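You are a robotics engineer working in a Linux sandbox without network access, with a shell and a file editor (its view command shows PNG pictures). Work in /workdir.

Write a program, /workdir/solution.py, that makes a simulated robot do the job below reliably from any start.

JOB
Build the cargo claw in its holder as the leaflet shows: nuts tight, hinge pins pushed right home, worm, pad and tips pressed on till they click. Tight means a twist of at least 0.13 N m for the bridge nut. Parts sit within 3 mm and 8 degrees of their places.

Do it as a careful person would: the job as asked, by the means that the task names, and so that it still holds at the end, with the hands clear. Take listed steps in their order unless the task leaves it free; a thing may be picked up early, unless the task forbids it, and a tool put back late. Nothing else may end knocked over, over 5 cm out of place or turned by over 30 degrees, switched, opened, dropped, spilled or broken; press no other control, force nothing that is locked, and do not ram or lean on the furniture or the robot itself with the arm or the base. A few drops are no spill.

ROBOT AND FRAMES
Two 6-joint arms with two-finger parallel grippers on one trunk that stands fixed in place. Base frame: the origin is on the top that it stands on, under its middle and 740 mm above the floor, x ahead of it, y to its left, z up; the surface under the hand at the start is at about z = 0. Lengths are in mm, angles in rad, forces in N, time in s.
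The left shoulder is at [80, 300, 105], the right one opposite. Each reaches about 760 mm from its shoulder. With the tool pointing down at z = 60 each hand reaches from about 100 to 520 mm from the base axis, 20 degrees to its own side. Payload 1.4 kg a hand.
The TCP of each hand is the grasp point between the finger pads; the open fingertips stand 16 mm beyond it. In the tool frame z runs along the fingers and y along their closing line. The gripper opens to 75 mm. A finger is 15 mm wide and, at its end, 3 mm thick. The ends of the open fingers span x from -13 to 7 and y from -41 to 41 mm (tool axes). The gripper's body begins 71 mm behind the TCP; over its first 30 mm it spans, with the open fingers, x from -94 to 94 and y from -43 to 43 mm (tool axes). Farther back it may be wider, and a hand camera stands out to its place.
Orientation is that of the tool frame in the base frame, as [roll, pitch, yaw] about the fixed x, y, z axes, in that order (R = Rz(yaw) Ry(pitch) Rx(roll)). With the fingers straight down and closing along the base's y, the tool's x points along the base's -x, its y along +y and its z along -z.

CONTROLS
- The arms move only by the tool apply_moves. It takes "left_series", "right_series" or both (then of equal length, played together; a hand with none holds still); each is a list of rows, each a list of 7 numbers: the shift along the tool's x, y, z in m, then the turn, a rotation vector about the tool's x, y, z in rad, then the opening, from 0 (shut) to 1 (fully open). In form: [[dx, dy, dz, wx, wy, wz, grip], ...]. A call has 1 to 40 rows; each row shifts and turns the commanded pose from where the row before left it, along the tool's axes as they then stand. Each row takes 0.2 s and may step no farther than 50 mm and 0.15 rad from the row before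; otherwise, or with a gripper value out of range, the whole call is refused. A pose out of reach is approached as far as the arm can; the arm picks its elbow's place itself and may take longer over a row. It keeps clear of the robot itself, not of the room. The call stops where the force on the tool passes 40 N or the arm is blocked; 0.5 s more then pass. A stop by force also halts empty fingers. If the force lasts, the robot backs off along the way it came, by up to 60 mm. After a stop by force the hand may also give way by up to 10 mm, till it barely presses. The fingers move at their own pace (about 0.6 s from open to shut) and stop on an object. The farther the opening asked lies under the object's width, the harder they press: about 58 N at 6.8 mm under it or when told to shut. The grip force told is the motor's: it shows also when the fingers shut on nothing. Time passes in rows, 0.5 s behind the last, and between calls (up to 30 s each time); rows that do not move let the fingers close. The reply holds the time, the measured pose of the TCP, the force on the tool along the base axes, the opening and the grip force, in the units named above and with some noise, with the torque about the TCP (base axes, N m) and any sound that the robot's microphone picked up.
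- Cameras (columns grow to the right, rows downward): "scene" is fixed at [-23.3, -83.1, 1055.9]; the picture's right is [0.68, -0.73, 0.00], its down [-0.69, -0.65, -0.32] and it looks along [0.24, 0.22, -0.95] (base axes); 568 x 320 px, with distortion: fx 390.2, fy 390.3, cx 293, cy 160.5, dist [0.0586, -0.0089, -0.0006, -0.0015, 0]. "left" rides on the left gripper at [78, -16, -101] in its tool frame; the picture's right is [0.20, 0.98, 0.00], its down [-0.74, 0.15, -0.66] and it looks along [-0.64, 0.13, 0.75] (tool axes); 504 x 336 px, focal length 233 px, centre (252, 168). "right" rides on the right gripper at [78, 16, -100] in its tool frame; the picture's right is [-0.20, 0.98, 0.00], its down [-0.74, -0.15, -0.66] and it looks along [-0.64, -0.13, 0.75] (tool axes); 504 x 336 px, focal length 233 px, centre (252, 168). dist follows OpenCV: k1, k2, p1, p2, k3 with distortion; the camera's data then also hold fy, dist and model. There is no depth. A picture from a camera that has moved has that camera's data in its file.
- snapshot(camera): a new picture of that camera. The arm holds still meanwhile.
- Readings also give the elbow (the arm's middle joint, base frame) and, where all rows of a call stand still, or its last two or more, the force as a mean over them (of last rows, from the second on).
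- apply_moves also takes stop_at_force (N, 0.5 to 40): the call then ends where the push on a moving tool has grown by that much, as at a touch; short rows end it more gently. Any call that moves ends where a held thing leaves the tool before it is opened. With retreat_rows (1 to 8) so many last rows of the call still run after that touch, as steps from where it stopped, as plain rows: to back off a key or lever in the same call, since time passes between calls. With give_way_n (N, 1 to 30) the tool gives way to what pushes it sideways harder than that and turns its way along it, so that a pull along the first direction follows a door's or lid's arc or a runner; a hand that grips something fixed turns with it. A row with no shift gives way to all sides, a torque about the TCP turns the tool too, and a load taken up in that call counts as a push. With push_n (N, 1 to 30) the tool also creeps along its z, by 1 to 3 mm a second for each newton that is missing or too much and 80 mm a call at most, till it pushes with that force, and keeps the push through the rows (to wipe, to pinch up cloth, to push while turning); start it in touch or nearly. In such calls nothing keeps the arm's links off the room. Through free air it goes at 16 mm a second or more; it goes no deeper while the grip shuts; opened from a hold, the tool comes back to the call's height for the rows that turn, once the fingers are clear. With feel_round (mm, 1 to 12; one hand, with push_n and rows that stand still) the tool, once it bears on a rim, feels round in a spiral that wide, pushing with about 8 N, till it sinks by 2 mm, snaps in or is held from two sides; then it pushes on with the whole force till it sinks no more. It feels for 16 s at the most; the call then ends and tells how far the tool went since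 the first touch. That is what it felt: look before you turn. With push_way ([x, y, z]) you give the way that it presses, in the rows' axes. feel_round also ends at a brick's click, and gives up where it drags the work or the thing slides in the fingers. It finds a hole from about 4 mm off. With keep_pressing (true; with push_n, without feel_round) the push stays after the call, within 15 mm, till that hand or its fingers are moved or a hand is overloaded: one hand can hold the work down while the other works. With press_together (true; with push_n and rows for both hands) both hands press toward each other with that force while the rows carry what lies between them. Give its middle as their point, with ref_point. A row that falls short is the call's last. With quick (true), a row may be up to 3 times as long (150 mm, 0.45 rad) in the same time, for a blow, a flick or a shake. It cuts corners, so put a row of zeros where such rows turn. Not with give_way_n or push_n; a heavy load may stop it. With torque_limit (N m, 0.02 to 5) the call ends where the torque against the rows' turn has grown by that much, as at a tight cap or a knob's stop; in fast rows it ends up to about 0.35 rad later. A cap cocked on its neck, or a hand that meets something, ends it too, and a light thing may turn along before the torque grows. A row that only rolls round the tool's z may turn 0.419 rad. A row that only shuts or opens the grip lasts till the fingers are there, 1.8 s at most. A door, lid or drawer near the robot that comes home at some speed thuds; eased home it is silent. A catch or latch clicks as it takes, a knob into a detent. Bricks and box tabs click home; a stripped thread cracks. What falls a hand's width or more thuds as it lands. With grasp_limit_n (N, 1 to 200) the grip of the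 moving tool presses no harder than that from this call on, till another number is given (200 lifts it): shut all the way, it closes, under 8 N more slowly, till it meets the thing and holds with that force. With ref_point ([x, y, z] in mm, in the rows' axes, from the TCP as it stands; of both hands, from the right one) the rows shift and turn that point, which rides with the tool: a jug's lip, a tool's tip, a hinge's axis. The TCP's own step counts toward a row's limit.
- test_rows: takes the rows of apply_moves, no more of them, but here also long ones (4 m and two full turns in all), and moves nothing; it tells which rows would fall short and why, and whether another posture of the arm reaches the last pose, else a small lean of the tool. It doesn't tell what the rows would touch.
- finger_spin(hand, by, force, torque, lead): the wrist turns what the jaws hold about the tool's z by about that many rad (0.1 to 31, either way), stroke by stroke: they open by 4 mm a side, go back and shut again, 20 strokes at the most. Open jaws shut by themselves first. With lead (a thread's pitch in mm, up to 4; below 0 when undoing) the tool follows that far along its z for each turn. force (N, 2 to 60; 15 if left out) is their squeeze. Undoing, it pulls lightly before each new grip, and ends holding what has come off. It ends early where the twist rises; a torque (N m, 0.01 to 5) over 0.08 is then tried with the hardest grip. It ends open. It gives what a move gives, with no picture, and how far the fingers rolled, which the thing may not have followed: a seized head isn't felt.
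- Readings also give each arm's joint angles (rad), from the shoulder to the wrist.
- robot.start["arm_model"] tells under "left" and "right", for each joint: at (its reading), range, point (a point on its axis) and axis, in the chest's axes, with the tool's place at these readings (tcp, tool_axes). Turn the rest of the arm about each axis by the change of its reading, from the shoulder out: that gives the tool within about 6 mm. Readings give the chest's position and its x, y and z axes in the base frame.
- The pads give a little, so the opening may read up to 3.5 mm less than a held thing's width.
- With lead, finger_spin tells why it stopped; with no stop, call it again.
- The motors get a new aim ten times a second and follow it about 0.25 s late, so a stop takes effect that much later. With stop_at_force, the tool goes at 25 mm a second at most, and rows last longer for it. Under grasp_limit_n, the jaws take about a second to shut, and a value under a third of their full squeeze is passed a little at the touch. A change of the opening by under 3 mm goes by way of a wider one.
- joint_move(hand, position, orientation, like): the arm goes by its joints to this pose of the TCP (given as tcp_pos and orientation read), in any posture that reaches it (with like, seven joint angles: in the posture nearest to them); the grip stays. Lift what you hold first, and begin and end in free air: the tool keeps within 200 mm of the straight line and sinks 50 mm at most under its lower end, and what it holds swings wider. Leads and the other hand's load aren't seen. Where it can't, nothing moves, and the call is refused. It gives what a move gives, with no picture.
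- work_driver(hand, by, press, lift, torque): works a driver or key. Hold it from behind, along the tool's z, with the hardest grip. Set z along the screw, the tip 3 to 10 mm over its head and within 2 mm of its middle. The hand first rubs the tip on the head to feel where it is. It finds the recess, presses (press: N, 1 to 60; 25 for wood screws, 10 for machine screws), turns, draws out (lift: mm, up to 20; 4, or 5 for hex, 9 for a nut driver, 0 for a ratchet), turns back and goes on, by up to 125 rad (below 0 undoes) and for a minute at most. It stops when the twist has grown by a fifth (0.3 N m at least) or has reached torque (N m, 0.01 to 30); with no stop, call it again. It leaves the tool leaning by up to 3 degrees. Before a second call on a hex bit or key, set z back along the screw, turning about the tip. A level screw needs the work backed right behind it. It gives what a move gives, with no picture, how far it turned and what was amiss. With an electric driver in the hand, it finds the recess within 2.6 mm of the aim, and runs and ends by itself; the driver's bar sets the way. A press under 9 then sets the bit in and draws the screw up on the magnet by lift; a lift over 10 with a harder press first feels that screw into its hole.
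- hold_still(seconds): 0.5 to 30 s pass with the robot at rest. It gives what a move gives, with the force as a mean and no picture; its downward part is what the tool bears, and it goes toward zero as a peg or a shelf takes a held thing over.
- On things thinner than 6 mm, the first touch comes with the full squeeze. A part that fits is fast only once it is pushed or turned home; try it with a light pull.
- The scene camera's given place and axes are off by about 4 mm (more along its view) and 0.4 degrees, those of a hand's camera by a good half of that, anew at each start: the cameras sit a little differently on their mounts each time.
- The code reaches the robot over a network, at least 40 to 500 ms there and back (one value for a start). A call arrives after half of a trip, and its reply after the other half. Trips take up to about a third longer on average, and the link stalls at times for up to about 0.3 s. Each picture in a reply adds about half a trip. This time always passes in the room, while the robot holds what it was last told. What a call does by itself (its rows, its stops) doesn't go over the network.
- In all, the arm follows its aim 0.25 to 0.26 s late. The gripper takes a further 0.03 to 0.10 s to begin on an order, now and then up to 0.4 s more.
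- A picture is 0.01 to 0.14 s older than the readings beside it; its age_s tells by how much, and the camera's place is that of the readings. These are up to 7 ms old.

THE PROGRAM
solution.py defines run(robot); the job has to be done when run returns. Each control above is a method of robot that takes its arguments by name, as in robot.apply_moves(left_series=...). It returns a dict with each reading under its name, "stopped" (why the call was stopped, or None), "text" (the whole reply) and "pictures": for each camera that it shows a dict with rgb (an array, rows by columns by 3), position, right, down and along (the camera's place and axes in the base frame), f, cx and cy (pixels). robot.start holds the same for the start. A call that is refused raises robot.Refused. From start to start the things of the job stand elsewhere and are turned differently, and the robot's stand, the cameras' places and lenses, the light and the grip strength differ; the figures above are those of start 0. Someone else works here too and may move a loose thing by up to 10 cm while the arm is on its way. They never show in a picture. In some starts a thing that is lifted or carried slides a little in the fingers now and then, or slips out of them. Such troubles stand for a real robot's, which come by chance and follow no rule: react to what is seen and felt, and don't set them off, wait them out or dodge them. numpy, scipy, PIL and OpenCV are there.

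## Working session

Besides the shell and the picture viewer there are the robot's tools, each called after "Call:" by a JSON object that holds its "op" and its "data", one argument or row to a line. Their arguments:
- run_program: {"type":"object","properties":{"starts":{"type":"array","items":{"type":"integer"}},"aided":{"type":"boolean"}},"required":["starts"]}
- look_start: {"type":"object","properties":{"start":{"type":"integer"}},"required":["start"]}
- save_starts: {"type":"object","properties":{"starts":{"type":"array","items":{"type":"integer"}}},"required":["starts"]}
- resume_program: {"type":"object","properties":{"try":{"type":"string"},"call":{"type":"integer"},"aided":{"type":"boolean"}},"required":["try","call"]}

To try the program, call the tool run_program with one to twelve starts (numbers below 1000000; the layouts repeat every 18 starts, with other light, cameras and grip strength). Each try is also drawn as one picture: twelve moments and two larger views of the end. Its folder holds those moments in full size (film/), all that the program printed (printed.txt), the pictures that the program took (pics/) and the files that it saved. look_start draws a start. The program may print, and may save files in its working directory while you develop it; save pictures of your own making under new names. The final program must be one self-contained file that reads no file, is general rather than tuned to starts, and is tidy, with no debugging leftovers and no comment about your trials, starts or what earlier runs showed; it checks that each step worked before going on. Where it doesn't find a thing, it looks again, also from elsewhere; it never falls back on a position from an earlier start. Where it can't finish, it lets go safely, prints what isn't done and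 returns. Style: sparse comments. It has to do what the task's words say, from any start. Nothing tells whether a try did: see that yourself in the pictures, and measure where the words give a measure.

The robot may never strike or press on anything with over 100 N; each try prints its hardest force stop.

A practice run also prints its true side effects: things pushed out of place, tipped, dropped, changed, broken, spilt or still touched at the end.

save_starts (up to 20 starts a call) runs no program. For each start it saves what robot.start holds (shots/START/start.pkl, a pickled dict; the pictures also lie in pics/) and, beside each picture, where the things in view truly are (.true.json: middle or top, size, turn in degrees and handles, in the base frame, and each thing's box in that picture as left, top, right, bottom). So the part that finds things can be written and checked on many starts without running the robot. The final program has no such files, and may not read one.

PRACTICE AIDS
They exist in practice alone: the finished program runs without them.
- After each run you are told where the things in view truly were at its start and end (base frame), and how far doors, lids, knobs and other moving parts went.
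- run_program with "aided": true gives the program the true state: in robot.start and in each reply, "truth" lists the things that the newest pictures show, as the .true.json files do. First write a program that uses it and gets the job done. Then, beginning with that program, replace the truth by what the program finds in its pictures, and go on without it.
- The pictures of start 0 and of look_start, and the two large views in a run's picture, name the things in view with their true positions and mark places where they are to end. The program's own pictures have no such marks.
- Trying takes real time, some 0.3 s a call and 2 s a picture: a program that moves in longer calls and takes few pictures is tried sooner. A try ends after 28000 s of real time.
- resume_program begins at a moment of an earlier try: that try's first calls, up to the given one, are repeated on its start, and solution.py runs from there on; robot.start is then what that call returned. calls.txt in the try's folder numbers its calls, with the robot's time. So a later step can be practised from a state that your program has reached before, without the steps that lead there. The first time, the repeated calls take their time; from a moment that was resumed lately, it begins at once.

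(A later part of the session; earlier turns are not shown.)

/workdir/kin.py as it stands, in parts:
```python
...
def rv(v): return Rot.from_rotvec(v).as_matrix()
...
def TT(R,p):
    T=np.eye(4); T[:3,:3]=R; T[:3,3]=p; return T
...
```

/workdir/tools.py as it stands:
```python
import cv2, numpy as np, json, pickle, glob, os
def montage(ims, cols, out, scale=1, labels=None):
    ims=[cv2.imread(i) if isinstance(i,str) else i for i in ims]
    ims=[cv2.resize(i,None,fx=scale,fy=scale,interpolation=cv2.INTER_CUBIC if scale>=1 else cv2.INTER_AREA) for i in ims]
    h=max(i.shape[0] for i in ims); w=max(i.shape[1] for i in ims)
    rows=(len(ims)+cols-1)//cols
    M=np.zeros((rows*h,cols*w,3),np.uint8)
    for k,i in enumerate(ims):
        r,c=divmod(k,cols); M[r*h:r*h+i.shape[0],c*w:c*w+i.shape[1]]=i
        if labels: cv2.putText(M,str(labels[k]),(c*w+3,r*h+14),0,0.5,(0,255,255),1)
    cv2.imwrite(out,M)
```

View /workdir/v/b.png

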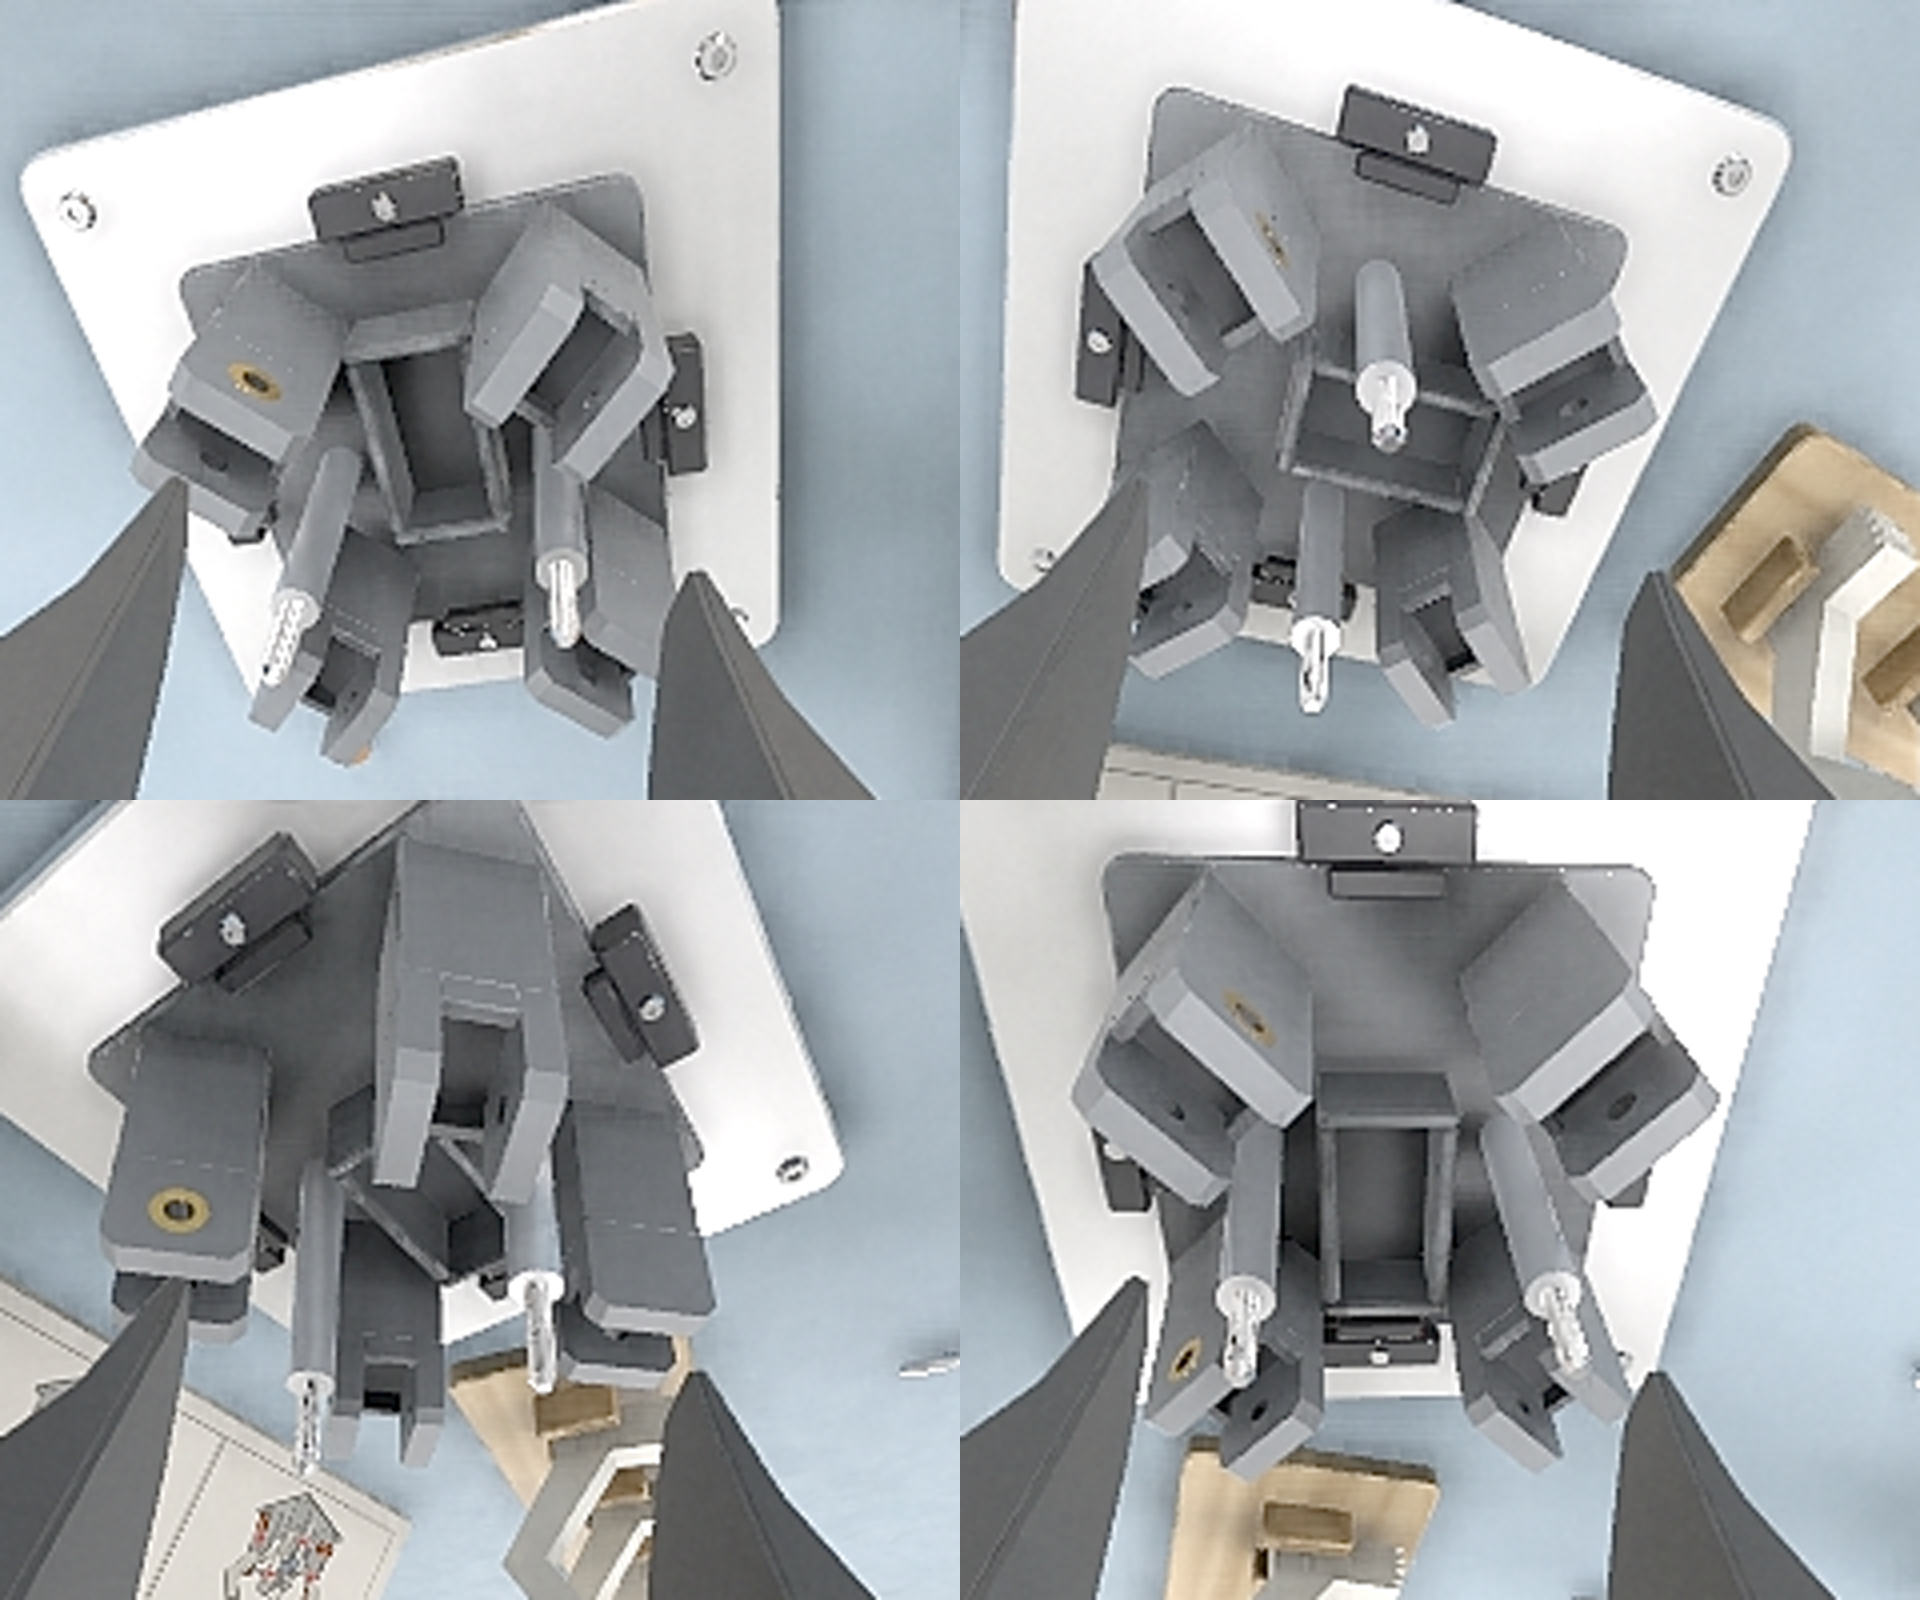

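Call:
{"op": "run_program", "data": {
  "starts": [0]
}}

```text
start 0: the program ran to its end; ended at 159 s after 110 calls; force stops 0; side effects: none; picture: runs/006_start0/film.png
truly, at the start (base frame, mm): claw servo middle [158.0, 52.0, 22.0], turned -138.0 degrees; bronze bush middle [269.0, 33.0, 5.0], turned -163.0 degrees; bearing bridge middle [124.0, -173.0, 9.0], turned 23.0 degrees; toothed finger middle [389.0, 438.0, 61.0], turned -13.0 degrees; hinge pin middle [220.0, 476.0, 6.0], turned -69.0 degrees; toothed finger middle [376.0, 381.0, 61.0], turned -13.0 degrees; toothed finger middle [362.0, 325.0, 61.0], turned -13.0 degrees; hinge pin middle [229.0, 324.0, 6.0], turned -104.0 degrees; toothed finger middle [349.0, 268.0, 61.0], turned -13.0 degrees; hinge pin middle [140.0, 211.0, 6.0], turned -85.0 degrees; worm gear middle [206.0, -102.0, 16.0], turned 67.0 degrees; bridge nut middle [265.0, -74.0, 7.0], turned 100.0 degrees; bridge nut middle [323.0, -150.0, 7.0], turned -178.0 degrees; palm pad middle [247.0, -314.0, 8.0], turned -115.0 degrees; rubber tip middle [284.0, -24.0, 10.0], turned 68.0 degrees; rubber tip middle [324.0, -55.0, 10.0], turned 103.0 degrees
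truly, at the end (base frame, mm): claw servo middle [158.0, 52.0, 22.0], turned -138.0 degrees; bronze bush middle [269.0, 33.0, 5.0], turned -163.0 degrees; bearing bridge middle [124.0, -173.0, 9.0], turned 23.0 degrees; toothed finger middle [389.0, 438.0, 61.0], turned -13.0 degrees; hinge pin middle [220.0, 476.0, 6.0], turned -69.0 degrees; toothed finger middle [376.0, 381.0, 61.0], turned -13.0 degrees; hinge pin middle [153.0, 364.0, 6.0], turned -63.0 degrees; toothed finger middle [362.0, 325.0, 61.0], turned -13.0 degrees; hinge pin middle [229.0, 324.0, 6.0], turned -104.0 degrees; toothed finger middle [349.0, 268.0, 61.0], turned -13.0 degrees; hinge pin middle [140.0, 211.0, 6.0], turned -85.0 degrees; worm gear middle [206.0, -102.0, 16.0], turned 67.0 degrees; bridge nut middle [265.0, -74.0, 7.0], turned 100.0 degrees; bridge nut middle [323.0, -150.0, 7.0], turned -178.0 degrees; palm pad middle [247.0, -314.0, 8.0], turned -115.0 degrees; rubber tip middle [284.0, -24.0, 10.0], turned 68.0 degrees
   note ["right hand out of reach, approached as far as the arm can: row 8 (row 8: the arm would meet the robot's body; short by 4.0 mm and 0.105 rad)"]
STOP None
   note ["right hand out of reach, approached as far as the arm can: row 1 (row 1: the arm would meet the robot's body; short by 2.0 mm and 0.122 rad)"]
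STOP None
   note ["right hand out of reach, approached as far as the arm can: row 1 (row 1: the arm would meet the robot's body; short by 5.0 mm and 0.122 rad)"]
STOP None
unreachable [181.87 -76.65 130.  ] 3.543635166142765e-05 [ 2.12  1.43  1.15  0.19  1.54 -2.51]
unreachable [181.87 -76.65  70.  ] 3.436951987051248e-05 [ 2.12  1.46  0.93  0.44  1.54 -2.51]
unreachable [ 107.97 -161.03  120.  ] 0.005554567686181208 [ 2.09  1.02  0.83  0.1   1.54 -2.65]
unreachable [ 107.97 -161.03   60.  ] 0.006044350000289391 [ 2.09  1.02  0.59  0.34  1.54 -2.65]
   note ["right hand out of reach, approached as far as the arm can: row 7 (row 7: the arm would meet the robot's body; short by 3.0 mm and 0.105 rad)"]
STOP None
   note ["right hand out of reach, approached as far as the arm can: row 1 (row 1: the arm would meet the robot's body; short by 2.0 mm and 0.122 rad)"]
STOP None
   note ["right hand out of reach, approached as far as the arm can: row 1 (row 1: the arm would meet the robot's body; short by 4.0 mm and 0.122 rad)"]
STOP None
   note ["left hand out of reach, approached as far as the arm can: row 4 (row 4: the arm would meet the robot's body; short by 3.0 mm and 0.122 rad)"]
STOP None
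   note ["left hand out of reach, approached as far as the arm can: row 1 (row 1: the arm would meet the robot's body; short by 5.0 mm and 0.122 rad)"]
STOP None
   note ["left hand out of reach, approached as far as the arm can: row 1 (row 1: the arm would meet the robot's body; short by 11.0 mm and 0.0 rad)"]
STOP None
   note ["left hand out of reach, approached as far as the arm can: row 1 (row 1: the arm would meet the robot's body; short by 6.0 mm and 0.122 rad)"]
STOP None
unreachable [390. 470. 140.] 2.448177454926584e-05 [ 2.08  1.55  1.07 -0.21  1.27 -0.22]
unreachable [395. 490. 110.] 0.008371202811813711 [ 1.99  1.32  0.87 -0.37  1.19 -0.4 ]
unreachable [395. 490.  75.] 0.0003713435079712728 [ 1.94  1.16  0.78 -0.46  1.11 -0.5 ]
unreachable [375. 485.  80.] 0.003281429605641285 [ 1.91  1.49  1.27 -0.05  1.01 -0.1 ]
unreachable [415. 485. 100.] 0.010217567183570553 [ 2.05  1.15  0.6  -0.52  1.29 -0.63]
170.4415988922119
```

```bash
cd /workdir; cat > crop1.py <<'E'
from tools import *
import pickle
L=pickle.load(open('runs/006_start0/left.pkl','rb'))+pickle.load(open('runs/006_start0/right.pkl','rb'))
C=dict(pad=[247,-314,8],tip=[407,-156,10],nut=[265,-74,7],worm=[206,-102,16],bridge=[124,-173,9],servo=[158,52,22],bush=[269,33,5])
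def proj(p,X):
    d=np.array(X)-p['position']; z=d@p['along']; return np.array([p['cx']+p['f']*(d@p['right'])/z,p['cy']+p['f']*(d@p['down'])/z])
def crop(l,c,r,k):
    u,v=proj(l['pic'],c); im=l['pic']['rgb'][:,:,::-1].copy()
    M=np.array([[k,0,-k*(u-r)],[0,k,-k*(v-8-r)]]); o=cv2.warpAffine(im,M,(int(2*r*k),int(2*r*k)),flags=cv2.INTER_CUBIC)
    return (255*np.clip(o/220.,0,1)**0.7).astype(np.uint8)
ims=[]
for n in ('pad','tip','nut','worm','bush'):
    ims+=[crop(l,C[n],40,3.6) for l in L if l['tag']==n]
montage(ims,6,'v/a.png')
ims=[]
for n in ('bridge','servo'):
    ims+=[crop(l,C[n],65,3.4) for l in L if l['tag']==n]
P=[l for l in L if l['tag']=='pin']
ims+=[crop(l,[229,324,6] if i<len(P)-2 else [140,211,6],55,4) for i,l in enumerate(P)]
montage(ims,4,'v/b.png')
montage([l['pic']['rgb'][:,:,::-1].copy()[:250,60:440] for l in L if l['tag']=='finger'],3,'v/c.png',1.6)
E
python3 crop1.py
```

```text
(no output)
```

View /workdir/v/a.png

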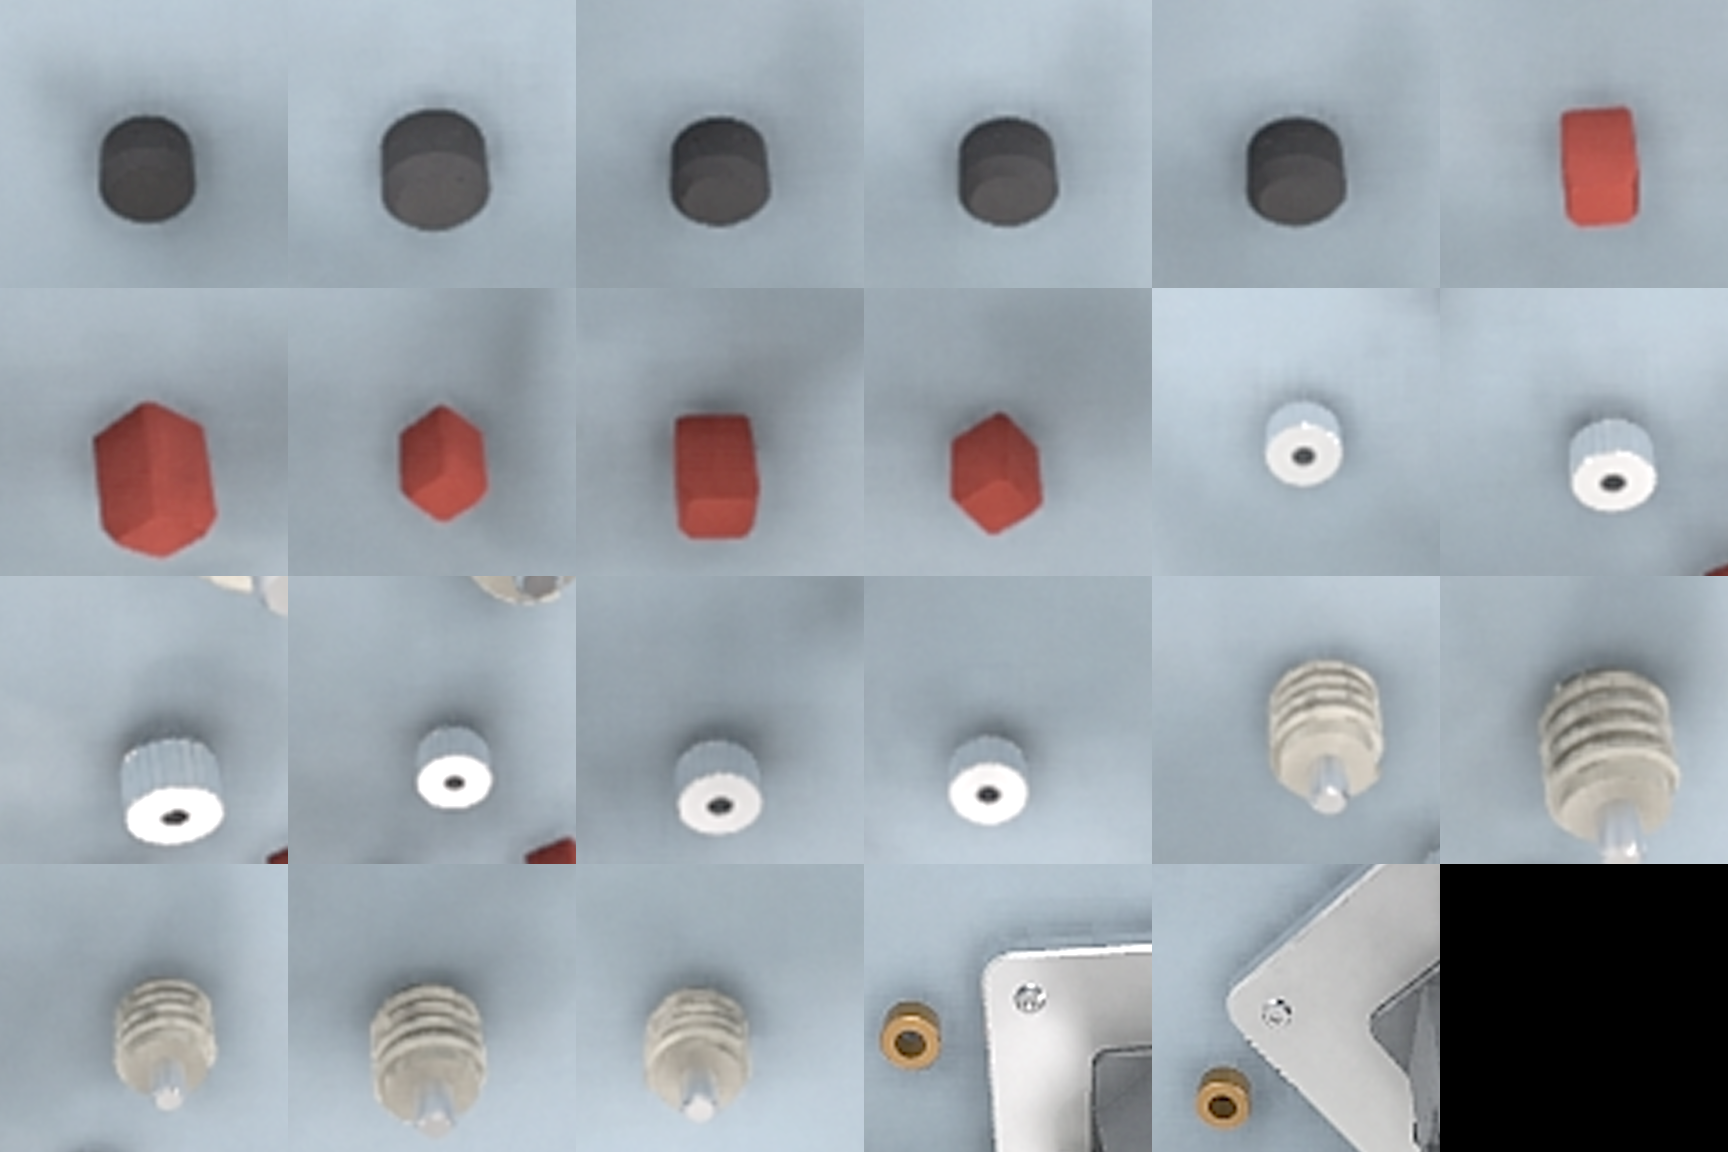

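View /workdir/v/b.png

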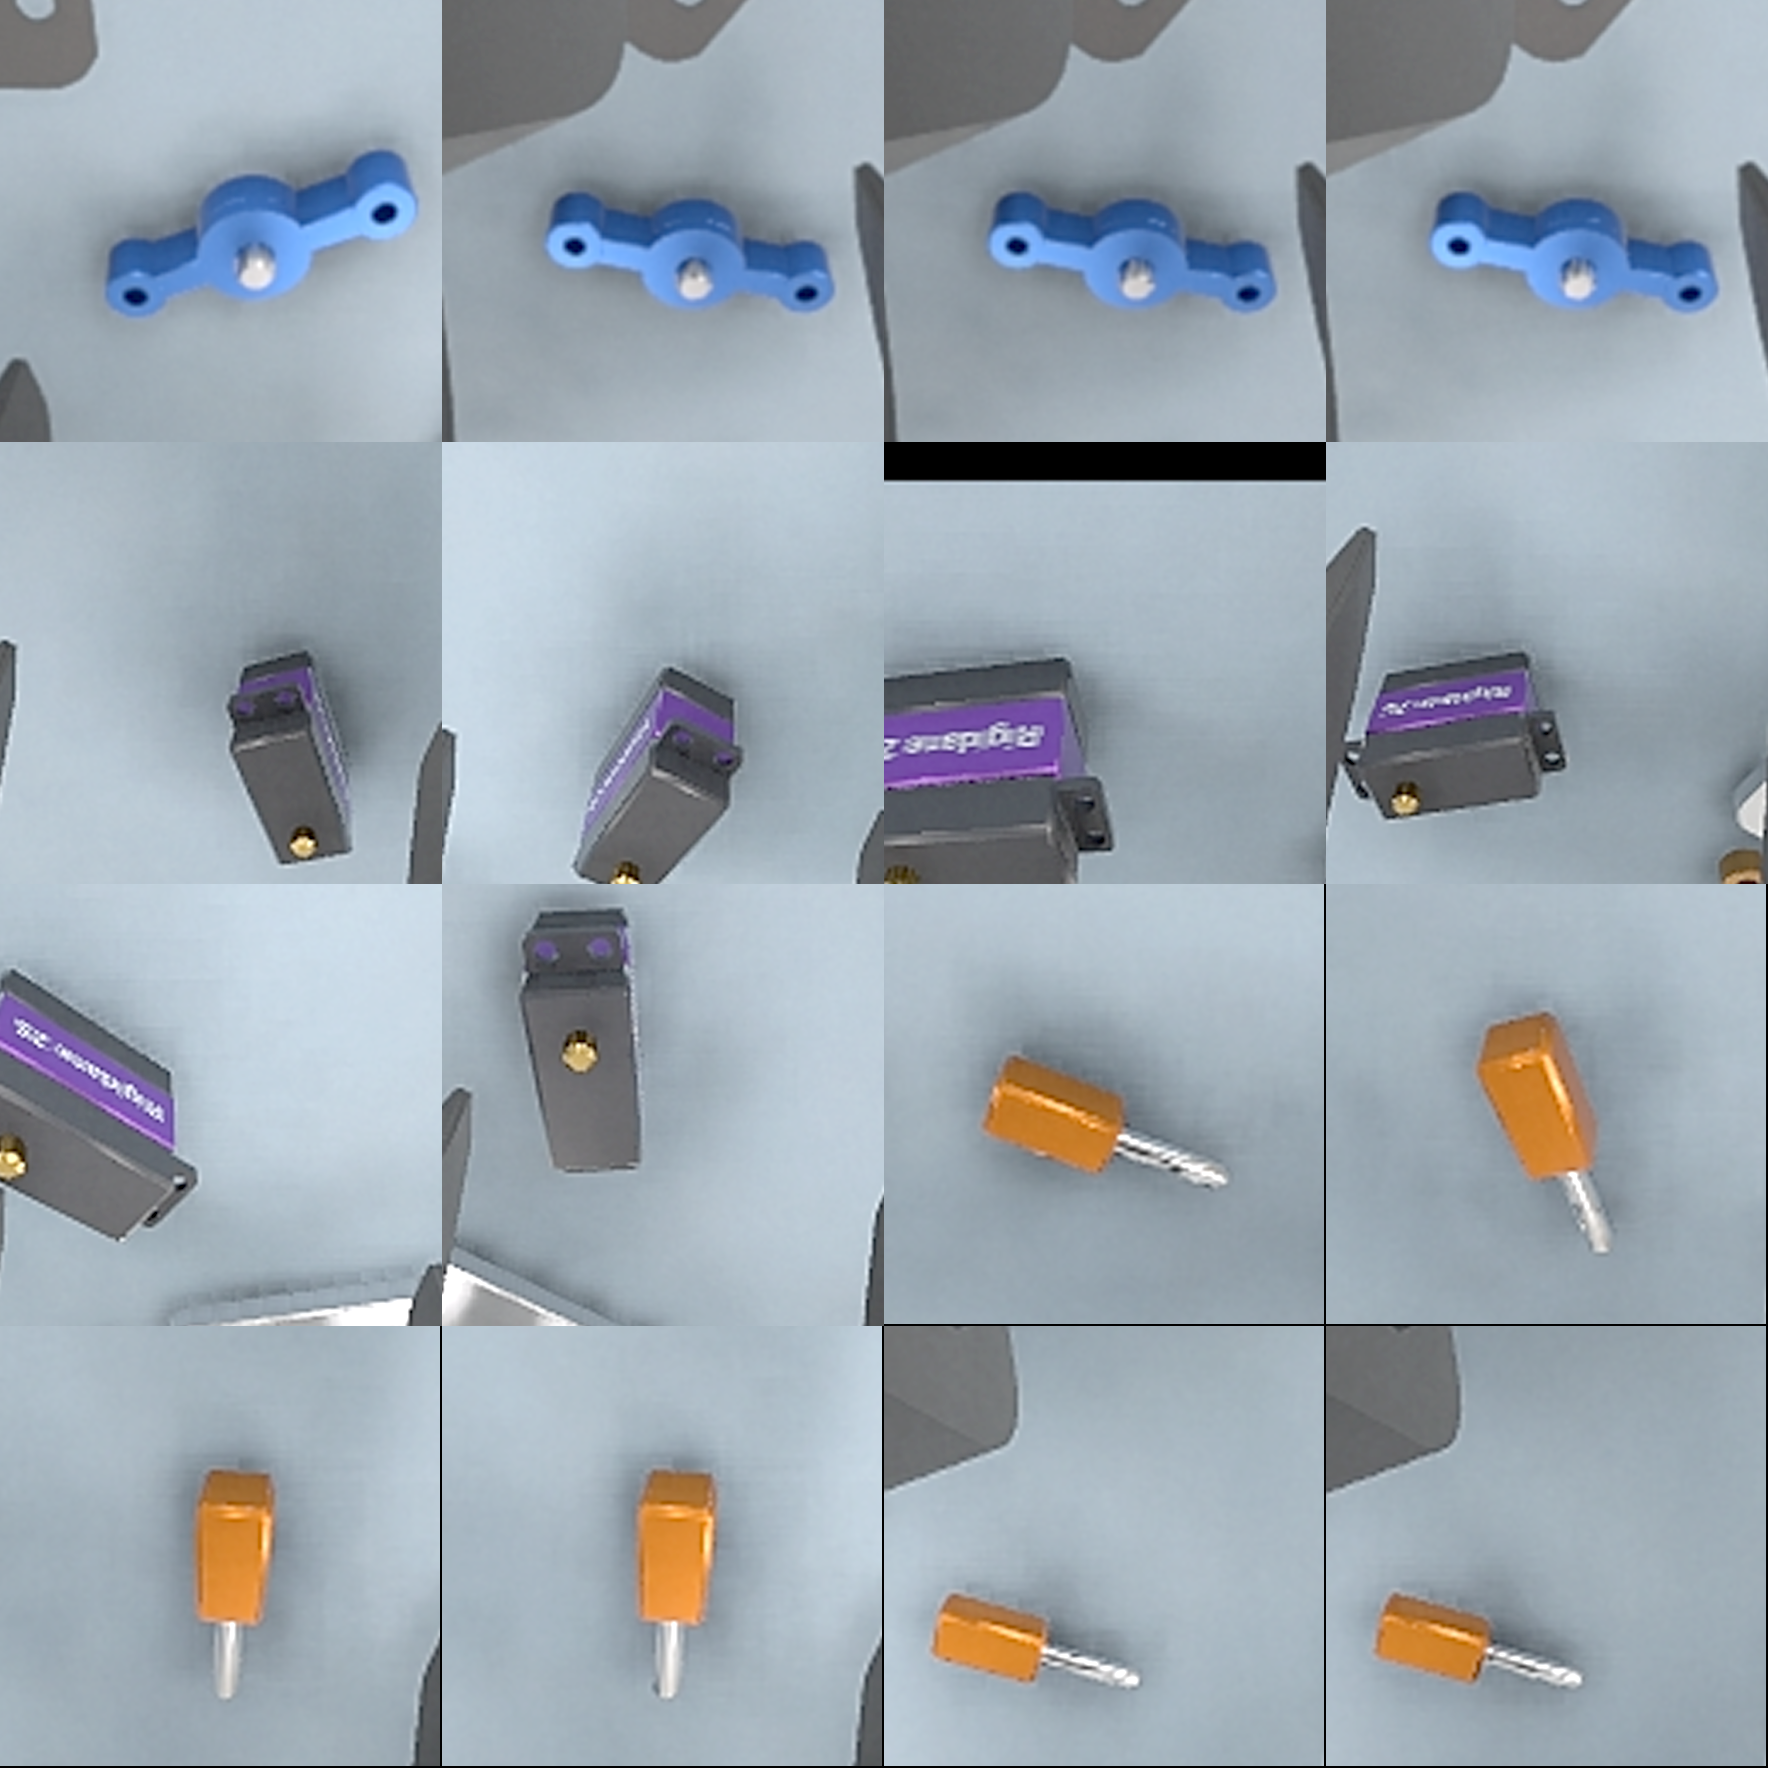

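View /workdir/v/c.png

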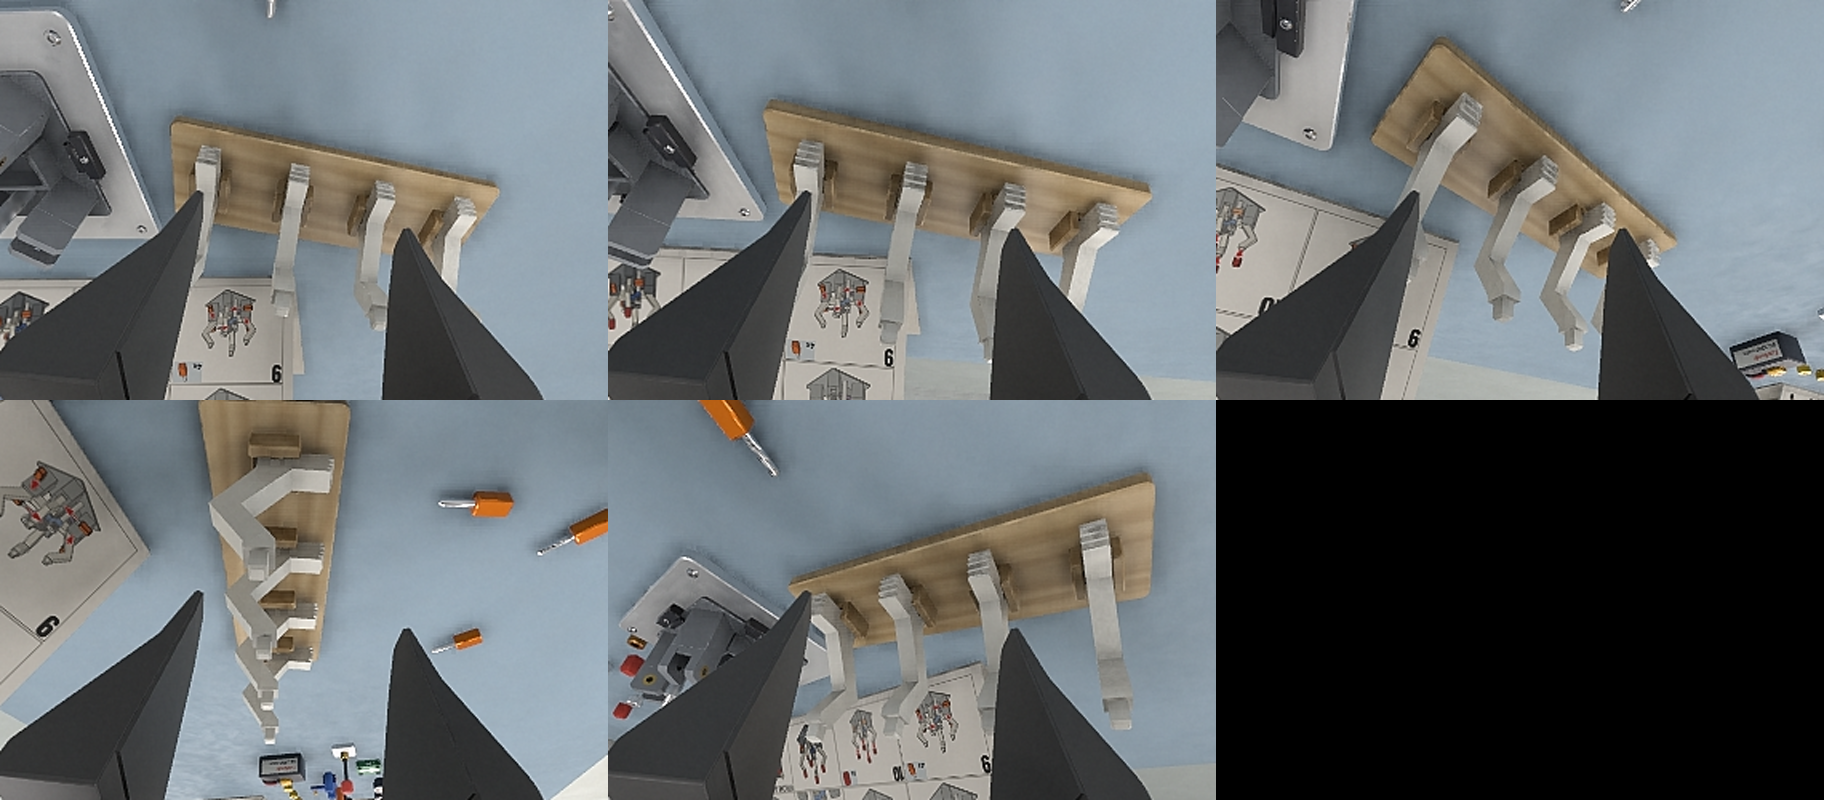

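```bash
cd /workdir
cat > ba0.py <<'E'
from kin import *
from scipy.optimize import least_squares
np.set_printoptions(precision=1,suppress=True,linewidth=170)
L=[l for l in pickle.load(open('runs/005_start0/left.pkl','rb')) if l['tag']=='holder']
P=dict(sc=68,sz=6,cl=58,cz=14,b=53,bz=10,px=27,pz=80,tz=100,ru=50,rv=12,rz=55,kx=12,ky0=-12,ky1=32,kz=28)
def pt(n,P):
    k,*a=n
    if k=='screw': return [a[0]*P['sc'],a[1]*P['sc'],P['sz']]
    if k=='clamp': return [a[0]*P['cl'],a[1]*P['cl'],P['cz']]
    if k=='base': return [a[0]*P['b'],a[1]*P['b'],P['bz']]
    if k=='post': return [a[0]*P['px'],0,P['pz']]
    if k=='tip': return [a[0]*P['px'],0,P['tz']]
    if k=='ring': return rv([0,0,np.radians(a[0])])@[P['ru'],-P['rv'],P['rz']]
    if k=='pk': return [a[0]*P['kx'],P['ky1'] if a[1]>0 else P['ky0'],P['kz']]
O={11:((960,800),{('base',1,-1):(1103,853),('base',-1,-1):(1658,868),('tip',1):(1241,1378),('post',1):(1247,1297),('tip',-1):(1575,1362),('post',-1):(1553,1295),('ring',-45):(1248,1015),('ring',45):(1186,1358),('clamp',0,-1):(1386,836),('clamp',0,1):(1379,1356),('pk',1,-1):(1318,1117),('pk',-1,-1):(1458,1117),('pk',1,1):(1322,1312),('pk',-1,1):(1450,1316)}),
1:((0,0),{('screw',-1,1):(77,211),('screw',1,1):(715,56),('clamp',0,1):(386,205),('clamp',1,0):(685,415),('clamp',0,-1):(487,638),('base',-1,1):(178,270),('base',1,1):(638,170),('post',-1):(294,608),('post',1):(561,566),('tip',-1):(272,672),('tip',1):(566,635),('ring',135):(255,381),('pk',-1,1):(343,356),('pk',-1,-1):(400,546),('pk',1,-1):(510,530)}),
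7:((960,0),{('screw',-1,1):(1730,175),('screw',1,-1):(1043,560),('clamp',-1,0):(1416,138),('clamp',0,-1):(1098,340),('base',-1,-1):(1158,84),('base',-1,1):(1632,235),('post',-1):(1387,385),('post',1):(1316,635),('tip',-1):(1388,434),('tip',1):(1314,703),('ring',225):(1272,240),('pk',-1,-1):(1303,358),('pk',1,-1):(1282,470),('pk',1,1):(1478,515),('pk',-1,1):(1505,402)}),
10:((0,800),{('screw',-1,1):(792,1168),('clamp',0,-1):(232,929),('clamp',-1,0):(651,1007),('ring',-45):(179,1210),('post',1):(310,1383),('post',-1):(537,1283),('tip',1):(306,1466),('tip',-1):(543,1383),('base',1,-1):(82,1060)})}
keys=list(P)
def res(x):
    p=dict(zip(keys,x)); n=len(keys); H=TT(rv([0,0,x[n+2]]),[x[n],x[n+1],0]); r=[(p['sz']-6)*10]
    for j,(i,(off,ob)) in enumerate(O.items()):
        c=L[i]['pic']; d=x[n+3+6*j:n+9+6*j]; R=rv(d[3:])@np.array([c['right'],c['down'],c['along']]).T; o=c['position']+d[:3]
        r+=list(d[:3]/8)+list(d[3:]/0.06)
        for k,uv in ob.items():
            X=R.T@(H[:3,:3]@pt(k,p)+H[:3,3]-o); r+=list((X[:2]/X[2]*c['f']+[252,168]-((np.array(uv)-off)/4+[140,0]))/0.7)
    return r
s=least_squares(res,np.r_[list(P.values()),330,130,0,np.zeros(24)]); n=len(keys)
print({k:round(v,1) for k,v in zip(keys,s.x)},s.x[n:n+2],np.degrees(s.x[n+2]),np.sqrt(np.mean(s.fun**2)))
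print(s.x[n+3:].reshape(-1,6)*[1,1,1,57.3,57.3,57.3])
E
python3 ba0.py
```

```text
{'sc': np.float64(68.9), 'sz': np.float64(6.0), 'cl': np.float64(58.0), 'cz': np.float64(14.8), 'b': np.float64(52.3), 'bz': np.float64(6.6), 'px': np.float64(27.5), 'pz': np.float64(72.2), 'tz': np.float64(93.6), 'ru': np.float64(46.8), 'rv': np.float64(12.9), 'rz': np.float64(58.6), 'kx': np.float64(14.1), 'ky0': np.float64(-13.6), 'ky1': np.float64(33.9), 'kz': np.float64(29.9)} [318.3 126.7] 1.9794014937943272 0.7302432494643413
[[-1.1 -2.1 -7.4  2.5  4.2  0.3]
 [ 2.9  2.7  2.3  2.7  3.5  0.6]
 [-0.5 -0.7  5.8  2.4  3.8 -0. ]
 [-1.3  0.1 -5.5  4.   3.3  0.6]]
```

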